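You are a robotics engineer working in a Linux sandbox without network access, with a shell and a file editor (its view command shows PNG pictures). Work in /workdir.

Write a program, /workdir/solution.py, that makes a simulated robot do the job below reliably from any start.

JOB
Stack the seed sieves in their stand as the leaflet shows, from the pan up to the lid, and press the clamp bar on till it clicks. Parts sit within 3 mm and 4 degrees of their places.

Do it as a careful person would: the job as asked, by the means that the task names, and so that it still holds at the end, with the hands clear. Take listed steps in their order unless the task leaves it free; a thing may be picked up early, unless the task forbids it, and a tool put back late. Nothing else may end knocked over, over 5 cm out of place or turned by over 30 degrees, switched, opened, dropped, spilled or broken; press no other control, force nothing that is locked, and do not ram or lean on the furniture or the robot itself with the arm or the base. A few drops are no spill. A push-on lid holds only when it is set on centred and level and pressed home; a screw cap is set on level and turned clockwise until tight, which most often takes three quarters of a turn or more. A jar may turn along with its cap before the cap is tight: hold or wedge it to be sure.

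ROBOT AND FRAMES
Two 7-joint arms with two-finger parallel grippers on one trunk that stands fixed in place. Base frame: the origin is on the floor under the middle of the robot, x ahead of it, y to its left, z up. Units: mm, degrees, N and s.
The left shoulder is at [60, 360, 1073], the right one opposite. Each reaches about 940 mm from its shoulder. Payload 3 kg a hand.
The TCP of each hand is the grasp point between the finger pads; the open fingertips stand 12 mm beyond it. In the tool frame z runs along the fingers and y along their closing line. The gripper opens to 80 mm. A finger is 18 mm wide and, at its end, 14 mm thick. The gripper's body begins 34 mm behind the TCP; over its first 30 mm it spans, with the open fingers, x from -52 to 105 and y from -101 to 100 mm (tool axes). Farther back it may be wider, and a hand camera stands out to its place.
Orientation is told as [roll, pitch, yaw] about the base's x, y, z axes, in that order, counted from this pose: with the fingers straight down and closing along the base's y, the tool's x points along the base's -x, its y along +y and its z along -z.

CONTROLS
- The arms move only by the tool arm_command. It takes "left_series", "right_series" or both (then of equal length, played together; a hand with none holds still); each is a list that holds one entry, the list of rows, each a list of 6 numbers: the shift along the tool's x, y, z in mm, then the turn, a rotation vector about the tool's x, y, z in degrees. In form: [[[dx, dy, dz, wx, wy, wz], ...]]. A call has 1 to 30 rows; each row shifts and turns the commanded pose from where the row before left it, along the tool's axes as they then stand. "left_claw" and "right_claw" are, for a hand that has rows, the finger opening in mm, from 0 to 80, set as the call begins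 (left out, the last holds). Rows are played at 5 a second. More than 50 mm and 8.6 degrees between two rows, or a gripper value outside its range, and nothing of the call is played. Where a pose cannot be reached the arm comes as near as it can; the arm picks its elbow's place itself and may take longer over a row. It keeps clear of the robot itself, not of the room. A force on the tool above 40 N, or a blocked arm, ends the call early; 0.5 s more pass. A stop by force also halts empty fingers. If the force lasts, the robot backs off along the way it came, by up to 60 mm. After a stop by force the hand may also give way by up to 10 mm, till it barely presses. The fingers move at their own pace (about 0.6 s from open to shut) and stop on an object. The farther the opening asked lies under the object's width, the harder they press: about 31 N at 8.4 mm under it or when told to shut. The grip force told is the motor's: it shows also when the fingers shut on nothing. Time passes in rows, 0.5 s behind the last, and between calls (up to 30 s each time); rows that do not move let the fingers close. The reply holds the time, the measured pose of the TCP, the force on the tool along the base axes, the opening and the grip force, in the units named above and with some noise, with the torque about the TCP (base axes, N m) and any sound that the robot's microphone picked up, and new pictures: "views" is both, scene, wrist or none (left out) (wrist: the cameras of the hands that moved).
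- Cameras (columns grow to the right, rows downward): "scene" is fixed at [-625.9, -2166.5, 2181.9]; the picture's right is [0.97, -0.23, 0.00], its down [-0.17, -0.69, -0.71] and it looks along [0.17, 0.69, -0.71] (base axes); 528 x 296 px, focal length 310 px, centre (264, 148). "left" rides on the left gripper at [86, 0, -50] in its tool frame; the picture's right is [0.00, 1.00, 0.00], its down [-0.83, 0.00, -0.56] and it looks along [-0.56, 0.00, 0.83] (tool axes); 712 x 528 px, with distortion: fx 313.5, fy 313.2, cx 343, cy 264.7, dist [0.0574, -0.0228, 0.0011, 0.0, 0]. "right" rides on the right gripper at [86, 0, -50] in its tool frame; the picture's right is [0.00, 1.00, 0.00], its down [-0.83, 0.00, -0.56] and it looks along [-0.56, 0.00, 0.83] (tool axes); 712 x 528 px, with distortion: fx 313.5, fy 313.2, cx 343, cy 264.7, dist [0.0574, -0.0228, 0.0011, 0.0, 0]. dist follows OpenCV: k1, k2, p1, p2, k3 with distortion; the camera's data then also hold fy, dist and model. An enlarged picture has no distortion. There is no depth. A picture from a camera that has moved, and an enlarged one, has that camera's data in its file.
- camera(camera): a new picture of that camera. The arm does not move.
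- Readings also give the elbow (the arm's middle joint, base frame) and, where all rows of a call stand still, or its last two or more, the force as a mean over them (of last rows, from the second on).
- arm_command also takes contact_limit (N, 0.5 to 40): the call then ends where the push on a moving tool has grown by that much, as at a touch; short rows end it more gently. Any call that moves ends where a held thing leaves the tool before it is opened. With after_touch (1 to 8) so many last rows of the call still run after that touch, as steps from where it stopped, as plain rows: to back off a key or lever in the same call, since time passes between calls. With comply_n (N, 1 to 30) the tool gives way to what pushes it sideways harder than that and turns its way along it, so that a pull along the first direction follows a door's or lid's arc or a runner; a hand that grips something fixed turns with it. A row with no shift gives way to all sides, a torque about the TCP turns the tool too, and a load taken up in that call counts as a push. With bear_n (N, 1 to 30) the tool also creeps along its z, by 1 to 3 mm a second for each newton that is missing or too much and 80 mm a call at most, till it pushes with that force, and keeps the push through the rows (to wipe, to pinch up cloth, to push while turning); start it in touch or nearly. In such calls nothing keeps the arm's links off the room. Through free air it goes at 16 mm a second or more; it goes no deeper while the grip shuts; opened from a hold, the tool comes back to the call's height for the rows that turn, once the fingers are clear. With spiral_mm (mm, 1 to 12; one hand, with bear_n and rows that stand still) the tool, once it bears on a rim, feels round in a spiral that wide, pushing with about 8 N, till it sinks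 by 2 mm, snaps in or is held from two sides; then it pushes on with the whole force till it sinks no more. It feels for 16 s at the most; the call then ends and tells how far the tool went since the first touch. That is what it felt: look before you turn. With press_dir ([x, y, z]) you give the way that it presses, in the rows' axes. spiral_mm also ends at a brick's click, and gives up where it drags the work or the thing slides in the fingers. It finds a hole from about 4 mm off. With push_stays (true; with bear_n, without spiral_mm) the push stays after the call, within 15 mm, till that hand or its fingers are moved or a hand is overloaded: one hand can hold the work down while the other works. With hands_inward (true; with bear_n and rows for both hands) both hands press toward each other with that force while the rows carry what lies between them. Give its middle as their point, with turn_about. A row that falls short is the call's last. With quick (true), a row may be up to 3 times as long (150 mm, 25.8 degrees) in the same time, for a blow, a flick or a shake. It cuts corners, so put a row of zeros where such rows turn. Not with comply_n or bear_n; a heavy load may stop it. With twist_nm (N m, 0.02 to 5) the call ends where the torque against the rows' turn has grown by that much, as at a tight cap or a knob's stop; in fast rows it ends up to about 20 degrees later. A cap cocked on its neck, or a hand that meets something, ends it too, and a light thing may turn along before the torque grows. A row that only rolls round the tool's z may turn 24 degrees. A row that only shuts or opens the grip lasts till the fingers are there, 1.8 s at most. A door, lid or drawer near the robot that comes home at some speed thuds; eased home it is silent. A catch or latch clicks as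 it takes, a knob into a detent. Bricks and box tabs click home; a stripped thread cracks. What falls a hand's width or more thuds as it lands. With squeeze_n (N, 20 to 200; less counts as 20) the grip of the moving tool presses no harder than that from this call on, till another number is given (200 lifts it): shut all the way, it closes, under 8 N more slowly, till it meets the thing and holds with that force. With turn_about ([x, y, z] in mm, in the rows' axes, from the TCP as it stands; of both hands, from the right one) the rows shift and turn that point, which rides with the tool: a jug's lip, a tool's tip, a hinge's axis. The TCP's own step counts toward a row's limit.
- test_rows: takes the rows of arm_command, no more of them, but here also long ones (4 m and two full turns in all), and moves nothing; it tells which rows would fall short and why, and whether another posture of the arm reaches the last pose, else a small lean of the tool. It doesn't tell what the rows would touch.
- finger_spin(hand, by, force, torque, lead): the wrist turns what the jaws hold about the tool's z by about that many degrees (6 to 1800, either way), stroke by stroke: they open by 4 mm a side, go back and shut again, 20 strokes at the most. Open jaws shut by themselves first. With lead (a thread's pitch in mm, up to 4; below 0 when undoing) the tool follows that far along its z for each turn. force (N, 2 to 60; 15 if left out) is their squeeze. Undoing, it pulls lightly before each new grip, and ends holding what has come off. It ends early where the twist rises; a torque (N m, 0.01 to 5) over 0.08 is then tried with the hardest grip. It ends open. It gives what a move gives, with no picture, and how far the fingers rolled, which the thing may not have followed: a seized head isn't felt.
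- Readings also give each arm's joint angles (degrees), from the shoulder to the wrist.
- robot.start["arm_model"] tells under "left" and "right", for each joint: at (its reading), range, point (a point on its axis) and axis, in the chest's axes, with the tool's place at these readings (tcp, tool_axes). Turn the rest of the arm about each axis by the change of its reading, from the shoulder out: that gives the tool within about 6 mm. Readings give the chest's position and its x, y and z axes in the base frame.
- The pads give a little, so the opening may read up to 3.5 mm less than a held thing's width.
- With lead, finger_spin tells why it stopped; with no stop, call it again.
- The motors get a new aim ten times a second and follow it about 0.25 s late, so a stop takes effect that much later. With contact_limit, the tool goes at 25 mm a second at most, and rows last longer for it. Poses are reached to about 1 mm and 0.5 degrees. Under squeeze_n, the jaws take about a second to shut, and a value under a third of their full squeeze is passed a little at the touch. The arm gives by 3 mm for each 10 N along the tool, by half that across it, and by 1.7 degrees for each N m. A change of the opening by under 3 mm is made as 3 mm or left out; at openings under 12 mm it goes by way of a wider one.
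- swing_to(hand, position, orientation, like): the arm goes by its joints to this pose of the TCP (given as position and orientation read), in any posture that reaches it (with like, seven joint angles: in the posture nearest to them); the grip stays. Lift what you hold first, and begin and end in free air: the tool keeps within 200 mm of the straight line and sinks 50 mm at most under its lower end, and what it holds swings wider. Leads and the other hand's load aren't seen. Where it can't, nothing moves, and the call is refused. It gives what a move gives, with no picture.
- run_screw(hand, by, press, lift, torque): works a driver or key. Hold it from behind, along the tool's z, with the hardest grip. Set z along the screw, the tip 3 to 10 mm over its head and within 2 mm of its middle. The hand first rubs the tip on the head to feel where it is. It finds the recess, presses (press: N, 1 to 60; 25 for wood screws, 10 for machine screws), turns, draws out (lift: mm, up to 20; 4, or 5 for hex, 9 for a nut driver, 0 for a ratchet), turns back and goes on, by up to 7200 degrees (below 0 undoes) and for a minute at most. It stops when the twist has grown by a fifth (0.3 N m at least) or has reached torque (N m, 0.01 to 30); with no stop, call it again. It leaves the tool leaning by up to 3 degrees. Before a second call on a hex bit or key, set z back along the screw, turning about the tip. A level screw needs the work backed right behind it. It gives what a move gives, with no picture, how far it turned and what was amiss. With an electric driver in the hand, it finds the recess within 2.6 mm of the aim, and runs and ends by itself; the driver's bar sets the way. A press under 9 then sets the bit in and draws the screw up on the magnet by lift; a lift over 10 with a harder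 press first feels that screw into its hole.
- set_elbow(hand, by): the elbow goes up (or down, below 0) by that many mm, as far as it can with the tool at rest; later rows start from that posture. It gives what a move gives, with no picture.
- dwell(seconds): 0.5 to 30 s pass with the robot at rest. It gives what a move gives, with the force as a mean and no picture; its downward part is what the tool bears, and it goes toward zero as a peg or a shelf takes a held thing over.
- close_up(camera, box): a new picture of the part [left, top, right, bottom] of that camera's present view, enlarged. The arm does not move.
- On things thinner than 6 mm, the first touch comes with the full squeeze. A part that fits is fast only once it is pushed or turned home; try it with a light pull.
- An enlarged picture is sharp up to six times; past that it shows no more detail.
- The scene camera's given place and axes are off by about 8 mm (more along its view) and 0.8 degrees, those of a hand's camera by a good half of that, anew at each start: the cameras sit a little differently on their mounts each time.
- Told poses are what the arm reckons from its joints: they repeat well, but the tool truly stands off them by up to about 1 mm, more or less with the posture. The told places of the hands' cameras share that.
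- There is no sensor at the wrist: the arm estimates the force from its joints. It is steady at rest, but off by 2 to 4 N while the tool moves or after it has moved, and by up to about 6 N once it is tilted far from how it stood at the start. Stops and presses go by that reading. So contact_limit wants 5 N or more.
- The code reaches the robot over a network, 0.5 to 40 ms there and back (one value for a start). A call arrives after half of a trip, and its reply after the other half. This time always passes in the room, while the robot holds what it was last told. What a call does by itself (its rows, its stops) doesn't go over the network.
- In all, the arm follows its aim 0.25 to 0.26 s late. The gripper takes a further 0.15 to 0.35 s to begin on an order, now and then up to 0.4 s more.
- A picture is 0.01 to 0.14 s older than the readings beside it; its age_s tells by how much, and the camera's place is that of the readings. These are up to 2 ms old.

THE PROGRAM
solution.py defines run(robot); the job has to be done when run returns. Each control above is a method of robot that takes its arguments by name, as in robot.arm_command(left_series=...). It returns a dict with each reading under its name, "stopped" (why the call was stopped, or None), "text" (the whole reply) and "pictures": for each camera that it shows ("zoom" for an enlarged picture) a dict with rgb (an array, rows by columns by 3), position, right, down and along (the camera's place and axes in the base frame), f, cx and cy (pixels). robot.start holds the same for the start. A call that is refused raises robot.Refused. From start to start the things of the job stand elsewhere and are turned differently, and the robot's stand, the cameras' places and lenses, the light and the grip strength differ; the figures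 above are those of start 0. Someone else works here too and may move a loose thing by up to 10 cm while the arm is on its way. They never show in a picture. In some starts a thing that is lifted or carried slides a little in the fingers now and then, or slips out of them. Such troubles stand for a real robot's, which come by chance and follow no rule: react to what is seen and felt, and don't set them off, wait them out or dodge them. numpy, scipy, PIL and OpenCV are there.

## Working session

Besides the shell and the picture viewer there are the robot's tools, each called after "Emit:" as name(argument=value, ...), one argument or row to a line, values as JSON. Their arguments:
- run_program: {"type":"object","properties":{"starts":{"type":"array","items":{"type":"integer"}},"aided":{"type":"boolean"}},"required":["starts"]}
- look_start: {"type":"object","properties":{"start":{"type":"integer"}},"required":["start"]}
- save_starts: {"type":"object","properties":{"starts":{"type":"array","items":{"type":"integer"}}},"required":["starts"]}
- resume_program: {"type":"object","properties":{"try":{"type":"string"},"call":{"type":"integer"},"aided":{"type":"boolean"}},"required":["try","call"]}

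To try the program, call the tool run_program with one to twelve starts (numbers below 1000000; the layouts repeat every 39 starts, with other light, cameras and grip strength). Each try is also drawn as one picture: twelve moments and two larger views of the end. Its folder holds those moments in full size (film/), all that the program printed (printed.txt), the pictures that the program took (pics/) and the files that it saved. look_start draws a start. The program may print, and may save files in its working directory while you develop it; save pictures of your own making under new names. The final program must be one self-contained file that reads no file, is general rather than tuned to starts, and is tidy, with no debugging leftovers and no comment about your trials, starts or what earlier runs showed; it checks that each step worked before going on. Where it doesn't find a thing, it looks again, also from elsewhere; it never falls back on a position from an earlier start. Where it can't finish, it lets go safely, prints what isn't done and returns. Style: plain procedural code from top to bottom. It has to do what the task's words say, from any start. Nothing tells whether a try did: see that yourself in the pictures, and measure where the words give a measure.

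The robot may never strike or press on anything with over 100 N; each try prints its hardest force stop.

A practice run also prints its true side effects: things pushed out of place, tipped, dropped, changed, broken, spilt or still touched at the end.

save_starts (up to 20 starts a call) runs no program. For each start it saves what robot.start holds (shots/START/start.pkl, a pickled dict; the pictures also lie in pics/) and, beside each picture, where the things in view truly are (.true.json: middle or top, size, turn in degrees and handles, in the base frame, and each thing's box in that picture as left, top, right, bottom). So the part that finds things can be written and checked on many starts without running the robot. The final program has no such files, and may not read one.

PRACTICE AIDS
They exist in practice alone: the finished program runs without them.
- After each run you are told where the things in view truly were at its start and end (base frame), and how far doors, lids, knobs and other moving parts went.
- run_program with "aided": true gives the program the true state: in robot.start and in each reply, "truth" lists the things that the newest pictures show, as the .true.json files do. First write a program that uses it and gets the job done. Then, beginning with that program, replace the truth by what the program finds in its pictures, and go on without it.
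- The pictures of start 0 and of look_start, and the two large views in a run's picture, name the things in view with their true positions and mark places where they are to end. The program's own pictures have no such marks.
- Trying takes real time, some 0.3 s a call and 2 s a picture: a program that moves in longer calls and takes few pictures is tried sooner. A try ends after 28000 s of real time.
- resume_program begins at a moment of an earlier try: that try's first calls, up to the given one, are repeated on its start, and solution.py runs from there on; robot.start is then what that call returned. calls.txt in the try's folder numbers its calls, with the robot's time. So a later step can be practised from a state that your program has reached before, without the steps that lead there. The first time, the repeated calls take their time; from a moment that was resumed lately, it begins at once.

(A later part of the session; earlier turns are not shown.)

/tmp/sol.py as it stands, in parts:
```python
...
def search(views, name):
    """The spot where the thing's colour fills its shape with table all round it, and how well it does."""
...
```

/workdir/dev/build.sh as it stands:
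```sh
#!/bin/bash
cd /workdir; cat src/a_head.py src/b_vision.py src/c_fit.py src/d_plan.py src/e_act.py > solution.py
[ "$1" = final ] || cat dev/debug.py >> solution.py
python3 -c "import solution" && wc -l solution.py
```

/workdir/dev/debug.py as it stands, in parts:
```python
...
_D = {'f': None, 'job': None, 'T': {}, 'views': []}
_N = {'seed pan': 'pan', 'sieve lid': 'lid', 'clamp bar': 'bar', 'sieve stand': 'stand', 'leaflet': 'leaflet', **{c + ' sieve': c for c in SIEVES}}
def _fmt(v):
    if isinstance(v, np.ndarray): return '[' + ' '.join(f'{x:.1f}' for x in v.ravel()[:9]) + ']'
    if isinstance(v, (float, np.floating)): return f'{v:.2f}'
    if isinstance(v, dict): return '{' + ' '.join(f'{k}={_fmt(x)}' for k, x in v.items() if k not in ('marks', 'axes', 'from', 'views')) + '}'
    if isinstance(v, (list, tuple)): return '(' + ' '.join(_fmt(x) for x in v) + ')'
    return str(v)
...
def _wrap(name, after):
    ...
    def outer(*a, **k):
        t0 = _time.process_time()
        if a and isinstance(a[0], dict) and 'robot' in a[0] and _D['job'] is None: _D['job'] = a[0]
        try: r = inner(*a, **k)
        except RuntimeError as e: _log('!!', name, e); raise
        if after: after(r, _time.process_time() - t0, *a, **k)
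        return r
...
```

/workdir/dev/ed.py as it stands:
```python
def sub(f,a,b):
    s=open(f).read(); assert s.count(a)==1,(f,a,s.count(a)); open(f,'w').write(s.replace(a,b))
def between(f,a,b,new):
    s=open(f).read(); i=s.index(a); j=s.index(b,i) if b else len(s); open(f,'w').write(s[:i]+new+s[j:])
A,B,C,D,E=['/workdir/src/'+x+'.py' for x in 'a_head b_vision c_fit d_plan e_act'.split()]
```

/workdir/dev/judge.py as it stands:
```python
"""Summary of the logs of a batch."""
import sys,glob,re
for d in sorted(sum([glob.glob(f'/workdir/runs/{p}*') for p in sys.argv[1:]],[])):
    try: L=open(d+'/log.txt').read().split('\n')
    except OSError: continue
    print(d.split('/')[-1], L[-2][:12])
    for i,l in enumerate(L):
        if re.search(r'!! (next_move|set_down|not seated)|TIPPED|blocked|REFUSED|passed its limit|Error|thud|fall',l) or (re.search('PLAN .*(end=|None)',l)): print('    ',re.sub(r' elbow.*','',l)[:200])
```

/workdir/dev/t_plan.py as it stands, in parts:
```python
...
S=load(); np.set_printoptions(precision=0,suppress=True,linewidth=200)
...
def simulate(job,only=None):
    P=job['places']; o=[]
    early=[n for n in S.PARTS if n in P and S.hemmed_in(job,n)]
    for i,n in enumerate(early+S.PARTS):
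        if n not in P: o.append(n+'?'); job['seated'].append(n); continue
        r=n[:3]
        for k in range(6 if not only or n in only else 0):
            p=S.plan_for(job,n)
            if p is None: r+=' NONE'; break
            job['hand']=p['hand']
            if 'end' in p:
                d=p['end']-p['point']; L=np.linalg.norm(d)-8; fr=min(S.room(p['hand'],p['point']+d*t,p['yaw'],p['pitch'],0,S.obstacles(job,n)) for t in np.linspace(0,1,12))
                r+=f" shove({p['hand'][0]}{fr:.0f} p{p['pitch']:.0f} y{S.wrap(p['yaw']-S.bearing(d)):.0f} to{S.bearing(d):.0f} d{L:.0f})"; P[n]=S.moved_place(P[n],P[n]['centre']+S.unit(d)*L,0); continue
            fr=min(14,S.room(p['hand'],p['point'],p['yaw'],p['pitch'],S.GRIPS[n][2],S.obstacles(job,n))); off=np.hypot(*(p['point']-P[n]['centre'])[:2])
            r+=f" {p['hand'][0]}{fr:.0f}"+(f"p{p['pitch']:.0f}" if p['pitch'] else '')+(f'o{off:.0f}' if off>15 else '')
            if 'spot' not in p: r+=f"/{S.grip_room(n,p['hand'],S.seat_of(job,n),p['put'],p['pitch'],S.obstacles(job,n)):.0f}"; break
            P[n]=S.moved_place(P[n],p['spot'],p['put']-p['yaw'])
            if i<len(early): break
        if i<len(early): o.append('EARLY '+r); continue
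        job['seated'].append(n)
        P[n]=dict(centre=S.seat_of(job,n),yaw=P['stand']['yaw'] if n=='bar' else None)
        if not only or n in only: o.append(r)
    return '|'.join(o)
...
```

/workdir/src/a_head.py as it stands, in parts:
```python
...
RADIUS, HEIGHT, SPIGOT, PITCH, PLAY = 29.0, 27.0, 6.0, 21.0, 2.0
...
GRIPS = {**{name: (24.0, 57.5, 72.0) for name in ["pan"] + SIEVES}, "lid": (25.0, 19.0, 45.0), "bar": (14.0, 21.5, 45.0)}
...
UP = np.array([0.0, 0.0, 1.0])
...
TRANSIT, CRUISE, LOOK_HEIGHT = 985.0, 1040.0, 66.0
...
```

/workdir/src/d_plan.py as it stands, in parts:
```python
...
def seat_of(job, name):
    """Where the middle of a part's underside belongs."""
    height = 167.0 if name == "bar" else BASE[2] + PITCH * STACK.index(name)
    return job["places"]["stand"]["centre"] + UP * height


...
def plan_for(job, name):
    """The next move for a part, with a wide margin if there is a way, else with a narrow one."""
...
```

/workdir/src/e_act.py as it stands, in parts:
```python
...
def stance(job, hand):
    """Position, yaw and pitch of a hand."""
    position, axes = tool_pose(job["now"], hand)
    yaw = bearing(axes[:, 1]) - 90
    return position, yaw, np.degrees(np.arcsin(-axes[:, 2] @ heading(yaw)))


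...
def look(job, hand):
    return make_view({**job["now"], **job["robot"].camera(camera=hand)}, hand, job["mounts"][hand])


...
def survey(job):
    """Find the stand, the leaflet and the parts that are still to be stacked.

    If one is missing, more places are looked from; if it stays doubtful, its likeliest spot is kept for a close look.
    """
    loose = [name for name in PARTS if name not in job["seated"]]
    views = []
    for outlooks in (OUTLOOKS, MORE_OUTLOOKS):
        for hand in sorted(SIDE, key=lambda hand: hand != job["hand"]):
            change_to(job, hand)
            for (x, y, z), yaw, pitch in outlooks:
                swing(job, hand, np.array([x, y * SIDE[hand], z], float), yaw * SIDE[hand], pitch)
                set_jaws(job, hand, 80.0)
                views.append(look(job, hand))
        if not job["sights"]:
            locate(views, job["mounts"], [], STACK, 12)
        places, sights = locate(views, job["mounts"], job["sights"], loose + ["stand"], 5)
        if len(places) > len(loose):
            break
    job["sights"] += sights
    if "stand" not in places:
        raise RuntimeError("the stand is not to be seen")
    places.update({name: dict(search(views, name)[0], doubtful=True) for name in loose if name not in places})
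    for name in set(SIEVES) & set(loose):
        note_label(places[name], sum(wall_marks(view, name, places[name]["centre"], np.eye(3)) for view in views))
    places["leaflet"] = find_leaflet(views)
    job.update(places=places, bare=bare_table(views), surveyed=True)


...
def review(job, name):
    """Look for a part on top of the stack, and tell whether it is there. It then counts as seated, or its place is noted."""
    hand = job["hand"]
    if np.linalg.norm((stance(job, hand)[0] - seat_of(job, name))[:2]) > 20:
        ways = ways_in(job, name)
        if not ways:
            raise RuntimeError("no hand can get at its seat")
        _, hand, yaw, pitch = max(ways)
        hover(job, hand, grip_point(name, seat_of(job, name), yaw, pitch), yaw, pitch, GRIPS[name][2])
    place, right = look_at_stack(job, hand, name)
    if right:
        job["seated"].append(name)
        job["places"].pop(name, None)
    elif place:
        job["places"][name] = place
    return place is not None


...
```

```bash
cd /workdir; PYTHONPATH=dev python3 - <<'E'
from ed import *
sub(E,'''    if np.linalg.norm((stance(job, hand)[0] - seat_of(job, name))[:2]) > 20:''','''    if np.linalg.norm(stance(job, hand)[0] - seat_of(job, name) - UP * (GRIPS[name][0] + LOOK_HEIGHT)) > 25:''')
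sub(E,'''    places.update({name: dict(search(views, name)[0], doubtful=True) for name in loose if name not in places})
''','''    for name in loose:
        if name not in places or np.linalg.norm(places[name]["centre"] - places["stand"]["centre"]) < 2 * RADIUS:
            places[name] = dict(search(views, name)[0], doubtful=True)
''')
sub(E,'''    If one is missing, more places are looked from; if it stays doubtful, its likeliest spot is kept for a close look.''','''    If one is missing, more places are looked from. If it stays so, or lies on the stand, its spot is marked as doubtful.''')
sub('/workdir/dev/t_plan.py','''            p=S.plan_for(job,n)
            if p is None: r+=' NONE'; break''','''            try: p=S.plan_for(job,n)
            except RuntimeError: r+=' NONE'; break''')
E
dev/build.sh; sed -n 275,290p runs/015_start96/calls.txt | cut -c1-150; grep -n "#27[5-9]\|#28[0-5]" runs/015_start96/log.txt | cut -c1-220; grep -n "#2[6-9] \|#3[0-3] " runs/016_start109/log.txt | cut -c1-220; cat dev/exp_tip.py | head -40
```

```text
1371 solution.py
275 629.9 s arm_command
276 629.9 s camera
277 632.4 s arm_command
278 634.0 s arm_command
279 634.0 s camera
280 636.1 s arm_command
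281 639.0 s arm_command
282 642.5 s swing_to
283 643.9 s arm_command
284 643.9 s camera
285 646.9 s swing_to
286 647.0 s camera
287 649.8 s swing_to
288 649.8 s camera
289 652.3 s swing_to
290 655.6 s swing_to
579: 622.4       #275 l 4 {contact_limit=9.00} -> [706.2 46.7 829.5] [0.0 0.1 -123.9] F [1.6 0.4 -1.0] w 71.90   elbow (319 236 1228)
580: 629.9       #276 picture left
586: 629.9       #277 l 1 {contact_limit=9.00} -> [707.2 47.9 789.0] [0.2 -0.4 -126.5] F [0.8 -0.3 1.4] w 71.90   elbow (331 235 1206)
587: 632.4       #278 l 1 {contact_limit=9.00} -> [707.3 48.3 764.1] [0.0 0.1 -126.0] F [0.1 -1.1 -0.6] w 71.90   elbow (336 231 1190)
588: 634.0       #279 picture left
593: 634.0       #280 l 1 {left_claw=0.00} -> [707.3 48.4 764.0] [0.0 0.1 -126.0] F [0.2 -1.1 -0.4] w 57.40   elbow (336 231 1191)
595: 636.1       #281 l 12  -> [707.7 47.9 1030.5] [-0.4 0.2 -126.0] F [0.9 0.1 -0.9] w 0.00 stopped in row 12 (left hand): the held thing left the tool; the commanded pose is now the thud elbow (280 257 1291)
598: 639.0       #282 swing l -> [420.3 100.0 1130.7] [0.0 21.8 -10.0] J (48 -8 -15 116 6 92 22) w 0.00   elbow (101 347 1397)
599: 642.5       #283 l 1 {left_claw=80.00} -> [420.4 100.0 1130.3] [0.0 21.8 -10.0] F [1.9 0.4 1.3] w 79.70   elbow (101 347 1397)
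600: 643.9       #284 picture left
601: 643.9       #285 swing l -> [599.8 169.9 1100.3] [0.0 11.9 -99.9] J (29 5 -7 108 -12 70 -73) w 79.70   elbow (158 316 1381)
51:  58.4       #26 r 12  -> [414.9 147.9 1039.6] [0.1 0.2 49.7] F [0.6 0.7 -2.9] w 57.80   elbow (148 -231 1360)
52:  61.3       #27 swing r -> [478.1 2.9 1039.7] [0.0 0.3 52.4] J (47 3 -6 120 0 58 -12) w 57.80   elbow (134 -294 1384)
53:  63.3       #28 r 4  -> [478.7 1.6 985.2] [0.1 0.3 52.3] F [-1.9 1.4 -1.6] w 57.80   elbow (148 -279 1377)
54:  65.4       #29 picture right
62:  65.4       #30 r 5 {contact_limit=9.00} -> [478.5 1.8 917.2] [0.1 0.4 52.3] F [-1.6 1.8 -0.8] w 46.60 stopped in row 2 (right hand): the held thing left the tool; the commanded pose is now the thud elbow (175 -259 1
64:  68.8       #31 r 5  -> [478.1 1.5 1039.7] [0.0 0.4 52.3] F [1.1 2.1 -3.5] w 0.00   elbow (134 -296 1385)
65:  70.3       #32 swing r -> [419.7 -100.2 1130.3] [0.2 21.9 10.3] J (49 -8 -16 116 6 92 22) w 0.00   elbow (101 -348 1397)
66:  71.9       #33 r 1 {right_claw=80.00} -> [419.9 -100.2 1130.2] [0.1 22.0 9.9] F [0.5 0.8 -3.2] w 80.00   elbow (101 -347 1397)

def _true(name):
    return np.array(_D['T'][name]['centre'], float)
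def _flip(job, name, lean, height, spot):
    pl = job['places'].pop(name); cloud = obstacles(job); c = pl['centre']
    best = None
    for hand, yaw in product(SIDE, np.arange(0, 360, 10.)):
        f = room(hand, c + UP * 23, yaw, -30., 72., cloud)
        for y2 in [-110. * SIDE[hand]]:
            g = 14 if f > 3 and spot[1] * SIDE[hand] > 0 else -100
            m = min(f, g) - abs(wrap(y2 - yaw)) / 60 - abs(posture(hand, np.array([*spot, TABLE + height]), tool_axes(y2, lean), 0)[4]) / 30 if g > -5 else -999
            if best is None or m > best[0]: best = (m, hand, yaw, y2, f, g)
    _log('plan', name, best); _, hand, yaw, y2, *_ = best
    if best[0] < -900: return np.eye(3)
    reach_down(job, hand, c + UP * (22 if name == 'lid' else 23), yaw, -30., 72.)
    w = set_jaws(job, hand, 0.); rise(job, hand, CRUISE)
    swing(job, hand, np.array([*spot, CRUISE]), y2, 50.)
    p = np.array([*spot, 900.]); move(job, hand, p, y2, 50.)
    n = int((lean - 50) / 6) + 1
    heed(job, job['robot'].arm_command(**{hand + '_series': [[[0, 0, 0, 0, (lean - 50) / n, 0]] * n]}))
    at, ax = tool_pose(job['now'], hand); d = (np.array([*spot, TABLE + height]) - at) @ ax / 8
    heed(job, job['robot'].arm_command(**{hand + '_series': [[[*d, 0, 0, 0]] * 8]}, contact_limit=9.))
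    set_jaws(job, hand, 80.)
    heed(job, job['robot'].arm_command(**{hand + '_series': [[[*(-d), 0, 0, 0]] * 8 + [[0, 0, 0, 0, -(lean - 50) / n, 0]] * n]}))
    look(job, hand); t = _D['T'][name]; _log('now', name, t)
    job['places'][name] = {'centre': np.append(t['centre'][:2], TABLE), 'yaw': None}
    return turned(t['tilt'] * heading(y2 + 90))
def _exp(robot):
    job = {"robot": robot, "now": robot.start, "hand": "left", "held": None, "seated": [], "front": 90.,
           "places": {}, "surveyed": False, "mounts": {hand: np.zeros(6) for hand in SIDE}, "sights": []}
    for hand in SIDE: rise(job, hand, CRUISE + 60)
    survey(job); poses = {}
    for name, *n in FLIPS:
        axes = _flip(job, name, *n)
        poses[name] = axes; print(name, _D['T'][name], axes[:, 2].round(2))
    places = dict(job['places']); survey(job); job['places'] = places
    _pk.dump(poses, open('poses.pkl', 'wb'))
    for name, *n in FLIPS:
        c = np.append(_true(name)[:2], TABLE); done = []
        for take in sorted(takes(job, name, {'centre': c, 'yaw': None}, obstacles(job, name), 6, (0.,)), key=lambda t: -t[0]):
```

```bash
cd /workdir; grep -n "front" runs/015_start96/log.txt | head -2; PYTHONPATH=dev python3 - <<'E'
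from ed import *
sub('/workdir/dev/debug.py',"and _D['job'] is None: _D['job'] = a[0]","and _D['job'] is None: _D['job'] = a[0]; a[0].update(_PRE(a[0]['now']['clock']))")
sub('/workdir/dev/debug.py',"def _fmt(v):","_PRE = lambda clock: {}\ndef _fmt(v):")
E
dev/build.sh; echo "_PRE = lambda c: dict(seated=PARTS[:5], front=$(grep -m1 front runs/015_start96/log.txt | awk '{print $3}')) if c > 300 else {}" >> solution.py; tail -1 solution.py
```

```text
33:  25.6 front 90.00 1.10
1372 solution.py
_PRE = lambda c: dict(seated=PARTS[:5], front=90.00) if c > 300 else {}
```

Emit:
resume_program(
  try="016_start109",
  call=30,
  aided=true,
)

```text
start 109: the program ran to its end; ended at 894 s after 376 calls; force stops 0; side effects: none; picture: runs/023_start109/film.png
truly, at the start (base frame, mm): sieve stand middle [477.0, 1.0, 832.0], turned -161.0 degrees; seed pan middle [412.0, 148.0, 753.0], turned 161.0 degrees; blue sieve middle [687.0, 74.0, 753.0], turned -124.0 degrees; green sieve middle [319.0, -146.0, 753.0], turned 59.0 degrees; yellow sieve middle [873.0, -92.0, 753.0], turned 114.0 degrees; orange sieve middle [510.0, -125.0, 753.0], turned -73.0 degrees; red sieve middle [826.0, 154.0, 753.0], turned -168.0 degrees; sieve lid middle [704.0, -57.0, 753.0], turned -83.0 degrees; clamp bar middle [294.0, 103.0, 746.0], turned -110.0 degrees; leaflet middle [611.0, -294.0, 873.0], turned -177.0 degrees
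truly, at the end (base frame, mm): sieve stand middle [477.0, 1.0, 832.0], turned -161.0 degrees; seed pan middle [478.0, 2.0, 767.0], turned -138.0 degrees; blue sieve middle [477.0, 1.0, 788.0], turned -161.0 degrees; green sieve middle [478.0, 1.0, 809.0], turned -160.0 degrees; yellow sieve middle [478.0, 0.0, 830.0], turned -161.0 degrees; orange sieve middle [478.0, 0.0, 851.0], turned -161.0 degrees; red sieve middle [478.0, 1.0, 872.0], turned -161.0 degrees; sieve lid middle [478.0, 2.0, 893.0], turned -111.0 degrees; clamp bar middle [477.0, 1.0, 913.0], turned -161.0 degrees
green: it slipped out of the fingers
lid: it slipped out of the fingers
The sieves are stacked and the bar has clicked home.
```

Emit:
resume_program(
  try="015_start96",
  call=281,
  aided=true,
)

```text
start 96: the program ran to its end; ended at 1066 s after 186 calls; force stops 1, the hardest at 40 N; side effects: none; picture: runs/024_start96/film.png
truly, at the start (base frame, mm): sieve stand middle [570.0, -18.0, 832.0], turned 180.0 degrees; seed pan middle [558.0, 108.0, 753.0], turned -46.0 degrees; blue sieve middle [811.0, 66.0, 753.0], turned 94.0 degrees; green sieve middle [675.0, 144.0, 753.0], turned -53.0 degrees; yellow sieve middle [716.0, -80.0, 753.0], turned -149.0 degrees; orange sieve middle [580.0, -127.0, 753.0], turned 26.0 degrees; red sieve middle [707.0, 49.0, 753.0], turned 85.0 degrees; sieve lid middle [388.0, 25.0, 753.0], turned -124.0 degrees; clamp bar middle [411.0, -151.0, 746.0], turned -18.0 degrees; leaflet middle [636.0, -307.0, 873.0], turned 179.0 degrees
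truly, at the end (base frame, mm): sieve stand middle [575.0, -25.0, 832.0], turned 172.0 degrees; seed pan middle [576.0, -26.0, 767.0], turned -52.0 degrees; blue sieve middle [576.0, -25.0, 788.0], turned -7.0 degrees; green sieve middle [576.0, -25.0, 809.0], turned -10.0 degrees; yellow sieve middle [576.0, -24.0, 830.0], turned -7.0 degrees; orange sieve middle [576.0, -25.0, 851.0], turned -9.0 degrees; red sieve middle [575.0, -25.0, 872.0], turned -9.0 degrees; sieve lid middle [576.0, -26.0, 893.0], turned -123.0 degrees; clamp bar middle [575.0, -25.0, 913.0], turned -9.0 degrees
bar: something is in the arm's way
The sieves are stacked and the bar has clicked home.
```

```bash
cd /workdir; python3 dev/judge.py 023 024; grep -v "^ *[0-9.]* *#[0-9]* picture" runs/024_start96/log.txt | sed 's/ elbow.*//' | cut -c1-210 | sed -n '25,75p'; grep -B8 -A3 "arm's way" runs/024_start96/log.txt | cut -c1-330 | head -30
```

```text
023_start109  894.2 END
      124.5 TIPPED pan [512.0 -61.4 750.1] up [-2.0 0.1 9.8] merit 0.58 raised 27.00 1 err[5.0 1.6 15.1] true yaw -140.0 tilt 19
      253.6 !! not seated pan {centre=[475.6 -2.9 752.6] yaw=None}
      343.0 !! not seated blue {centre=[481.6 1.0 773.8] yaw=None label=109.00 sharpness=0.30}
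      388.9       #141 l 12  -> [317.6 -146.9 1019.3] [0.2 0.2 -167.0] F [0.8 -1.2 0.3] w 5.60 stopped in row 12 (left hand): the held thing left the tool; the commanded pose is now the thud
      391.6 !! next_move it slipped out of the fingers
      765.5       #304 l 12  -> [705.4 -56.7 1040.6] [0.1 -0.3 9.6] F [0.4 -0.2 -0.5] w 0.00 stopped in row 12 (left hand): the held thing left the tool; the commanded pose is now the thud
      768.7 !! next_move it slipped out of the fingers
024_start96 1065.9 END
      691.1 TIPPED red [710.4 70.5 769.7] up [2.1 9.8 0.0] merit 0.98 raised 0.00 1 err[-4.6 -12.5 34.7] true yaw 168.0 tilt 90
      703.8 TIPPED red [710.9 70.9 768.9] up [2.1 9.8 -0.1] merit 0.95 raised 0.00 2 err[-4.1 -12.1 33.9] true yaw 168.0 tilt 90
      712.9 REFUSED swing_to it found no way there; nothing moved
      919.3       #124 swing r -> [381.3 -490.1 1046.1] [1.4 -1.6 -162.4] J (-76 -53 50 153 38 72 109) w 21.40 stopped (right hand): the force on the tool passed its limit at 40 N (the readings are fro 
      925.4 !! set_down something is in the arm's way
      925.4 !! next_move something is in the arm's way
 691.1 PLAN red {hand=left yaw=76.00 pitch=55.00 point=[714.8 90.6 772.6] rest=([778.7 2.1 763.0] -59.00 -30.00) opening=72.00} 0.20
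 691.1       #23 l 9  -> [718.9 93.0 1039.0] [0.0 -0.1 21.4] F [2.3 0.0 -1.1] w 71.60  
 694.0       #24 swing l -> [714.3 90.0 1040.2] [-0.3 55.0 75.9] J (10 33 0 84 57 78 65) w 71.60  
 696.1       #25 l 4  -> [715.7 90.9 985.2] [0.4 55.2 76.4] F [-2.4 0.1 2.5] w 71.60  
 697.4       #26 l 4 {contact_limit=9.00} -> [714.5 91.6 838.1] [-0.3 55.0 75.8] F [-1.0 0.5 2.1] w 71.60  
 703.8 TIPPED red [710.9 70.9 768.9] up [2.1 9.8 -0.1] merit 0.95 raised 0.00 2 err[-4.1 -12.1 33.9] true yaw 168.0 tilt 90
 703.8 PLAN red {hand=left yaw=76.00 pitch=55.00 point=[715.4 91.0 771.6] rest=([778.7 2.1 763.2] -59.00 -30.00) opening=72.00} 0.20
 703.8       #28 l 1 {contact_limit=9.00} -> [715.2 90.9 797.0] [-0.1 54.8 75.6] F [0.0 -0.3 2.4] w 71.60  
 706.8       #29 l 1 {contact_limit=9.00} -> [715.5 90.8 771.6] [0.6 54.9 76.7] F [-1.2 -0.1 1.2] w 71.60  
 708.4       #30 l 1 {left_claw=0.00} -> [715.4 90.8 771.4] [0.6 54.9 76.7] F [-0.9 0.0 1.0] w 57.40  
 710.0       #31 l 11  -> [714.8 91.7 1040.3] [-0.4 55.0 75.9] F [-0.9 0.7 2.3] w 57.40  
 712.9 REFUSED swing_to it found no way there; nothing moved
 712.9       #33 l 6  -> [578.8 150.1 1039.5] [0.3 55.0 76.2] F [-1.6 -1.9 1.7] w 57.40  
 714.7       #34 l 18  -> [579.5 149.9 1039.6] [0.0 -0.2 -58.9] F [0.6 0.0 -0.2] w 57.40  
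 718.8       #35 swing l -> [778.7 1.3 1040.3] [0.0 -29.8 -58.7] J (51 44 -40 75 56 54 -62) w 57.40  
 721.1       #36 l 4  -> [778.8 2.6 984.8] [-0.3 -30.2 -59.1] F [-1.3 0.0 1.2] w 57.40  
 722.5       #37 l 5 {contact_limit=9.00} -> [779.2 2.9 781.0] [0.4 -29.9 -59.5] F [-1.0 0.3 -0.1] w 57.40  
 731.1       #38 l 15 {contact_limit=6.00} -> [779.1 0.9 762.9] [0.0 -30.4 -58.9] F [0.2 0.1 0.7] w 57.40 stopped in row 15 (left hand): the force on the tool changed by as much as was asked; the  
 735.1 touch_down left -0.29
 735.1       #39 l 1 {left_claw=72.00} -> [779.1 1.0 762.8] [0.0 -30.4 -58.9] F [0.4 -0.1 0.2] w 72.20  
 736.0       #40 l 3  -> [778.8 1.6 827.6] [0.0 -30.3 -58.9] F [1.1 1.7 -0.1] w 72.20  
 737.1       #41 l 9  -> [778.7 1.4 1041.4] [0.0 -30.3 -58.9] F [0.4 0.8 -0.3] w 72.20  
 739.5       #42 swing l -> [419.5 99.9 1130.9] [-0.2 21.7 -10.0] J (32 -8 0 116 8 92 21) w 72.20  
 742.1       #43 l 1 {left_claw=80.00} -> [419.7 99.7 1130.7] [-0.2 21.7 -10.1] F [1.8 -0.7 0.0] w 80.00  
 743.2       #45 swing l -> [600.1 170.1 1100.1] [-0.1 12.1 -99.9] J (27 5 -4 108 -12 70 -73) w 80.00  
 746.2       #47 swing l -> [739.9 79.9 1089.9] [-0.1 22.1 170.1] J (22 22 1 93 -8 44 -162) w 80.00  
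 749.2       #49 swing l -> [540.6 350.2 1300.8] [-0.1 0.0 -90.1] J (3 -12 -2 98 0 94 -89) w 80.00  
 751.9       #50 swing r -> [420.4 -99.5 1129.6] [0.1 21.8 10.0] J (26 -7 5 116 9 92 20) w 80.00  
 755.2       #52 swing r -> [600.5 -169.8 1100.3] [-0.2 12.0 99.9] J (22 5 1 108 -13 70 -72) w 80.00  
 758.2       #54 swing r -> [740.0 -79.8 1090.2] [-0.2 21.8 -170.1] J (23 22 0 92 -7 44 -163) w 80.00  
 761.2    label 221.00 sharp 0.123 this (221.00 0.12)
 761.2 survey 14.74 {left=[-0.7 0.2 3.7 0.1 -0.0 -0.6] right=[-0.9 -2.1 -6.1 -0.0 -0.1 0.5]}
 761.2     red {centre=[780.1 -3.1 740.0] yaw=None label=221.00 sharpness=0.12} err[0.1 -2.1 0.0] true yaw -48.0 tilt 0
 761.2     lid {centre=[386.3 24.5 740.0] yaw=None} err[-1.7 -0.5 0.0] true yaw -124.0 tilt 0
 761.2     bar {centre=[409.9 -152.0 740.0] yaw=161.78} err[-1.1 -1.0 0.0] true yaw -18.0 tilt 0
 761.2     stand {centre=[573.2 -26.4 740.0] yaw=171.40} err[-1.8 -1.4 0.0] true yaw 172.0 tilt 0
 761.2     leaflet {centre=[630.0 -309.0 740.0] yaw=0.00} err[-6.0 -2.0 0.0] true yaw 179.0 tilt 0
 761.2 PLAN red {merit=16.93 hand=right yaw=272.00 pitch=20.00 point=[780.4 -11.1 766.0] put=292.00 spot=[630.0 120.0 740.0] opening=72.00} 3.08
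 761.2       #56 swing r -> [748.4 -23.5 1039.9] [-0.1 20.1 -87.8] J (22 39 -1 69 21 67 102) w 80.00  
 785.6       #57 r 5  -> [780.2 -11.7 984.7] [0.1 19.9 -88.1] F [-0.4 1.3 0.1] w 80.00  
 787.1       #58 r 1 {right_claw=72.00} -> [780.2 -11.7 984.4] [0.1 19.9 -88.1] F [-0.3 1.8 0.2] w 71.90  
 788.0       #59 r 4 {contact_limit=9.00} -> [780.5 -11.0 832.3] [0.1 20.0 -88.1] F [-1.3 2.5 -0.8] w 71.90  
 794.7 ANY red [782.8 -2.7 739.7] up [0.0 0.0 10.0] merit 1.03 raised 0.00 1 err[2.8 -1.7 -0.3] true yaw -48.0 tilt 0
 794.7    fit red [782.8 -2.7 739.7] moved [2.7 0.4 -0.3] yaw 0.00 tilt [0.0 0.0] q 0.90 err[2.8 -1.7 -0.3] true yaw -48.0 tilt 0
 794.7    fit red [781.2 -2.6 740.0] moved [-1.6 0.0 0.4] yaw -0.00 tilt [0.0 0.0] q 0.89 err[1.2 -1.6 0.0] true yaw -48.0 tilt 0
 794.7    label 221.00 sharp 0.031 this (201.00 -0.00)
 794.7 refine red {centre=[781.2 -2.6 740.0] yaw=None label=221.00 sharpness=0.03} [-3.1 -2.0 -6.5 -0.0 0.1 0.4]
 794.7 PLAN red {merit=16.93 hand=right yaw=272.00 pitch=20.00 point=[781.5 -10.6 766.0] put=312.00 spot=[660.0 120.0 740.0] opening=72.00} 1.73
 794.7       #61 r 1 {contact_limit=9.00} -> [781.3 -10.5 791.1] [0.1 19.9 -88.1] F [0.6 0.9 1.5] w 71.90  
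 798.8       #62 r 1 {contact_limit=9.00} -> [780.6 -10.9 766.4] [-0.2 19.9 -87.8] F [-1.1 1.4 0.1] w 71.90  
 800.3    fit red [781.3 -2.4 740.3] moved [0.1 0.2 0.3] yaw -0.00 tilt [0.0 0.0] q 0.84 err[1.3 -1.4 0.3] true yaw -48.0 tilt 0
 913.6       #120 r 1 {contact_limit=9.00} -> [392.3 -145.7 754.5] [0.0 0.0 161.8] F [-1.4 1.2 -0.2] w 45.30   elbow (222 -256 1337)
 915.1       #121 picture right
 915.1    fit bar [411.1 -151.7 740.8] moved [-0.1 0.0 0.8] yaw 161.78 tilt [0.0 -0.0] q 1.00 err[0.1 -0.7 0.8] true yaw -18.0 tilt 0
 915.1    fit bar [411.1 -151.7 740.6] moved [0.0 0.0 -0.2] yaw 161.78 tilt [0.0 -0.0] q 1.00 err[0.1 -0.7 0.6] true yaw -18.0 tilt 0
 915.1 refine bar {centre=[411.1 -151.7 740.0] yaw=161.78} [-3.5 -3.0 -5.5 -0.1 0.1 0.5]
 915.1       #122 r 1 {right_claw=0.00} -> [392.4 -145.7 754.3] [0.0 0.0 161.8] F [-1.0 0.8 0.2] w 21.40   elbow (222 -256 1337)
 916.4       #123 r 12  -> [392.0 -146.4 1039.5] [0.1 -0.1 161.8] F [-0.1 0.5 -3.3] w 21.40   elbow (13 -392 1395)
 919.3       #124 swing r -> [381.3 -490.1 1046.1] [1.4 -1.6 -162.4] J (-76 -53 50 153 38 72 109) w 21.40 stopped (right hand): the force on the tool passed its limit at 40 N (the readings are fro  elbow (66 -130 1305)
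 925.4 !! set_down something is in the arm's way
 925.4 !! next_move something is in the arm's way
 925.4       #125 swing r -> [392.8 -145.5 1040.3] [-0.1 0.0 161.6] J (33 -25 0 149 0 56 -129) w 21.40   elbow (13 -391 1395)
 931.7       #126 r 4  -> [392.0 -145.8 984.6] [-0.1 0.0 162.0] F [-0.6 0.9 -1.0] w 21.40   elbow (38 -375 1398)
 933.0       #127 r 5 {contact_limit=9.00} -> [392.4 -146.5 773.3] [-0.1 0.2 162.1] F [-0.3 1.6 -0.8] w 21.40   elbow (206 -266 1349)
```

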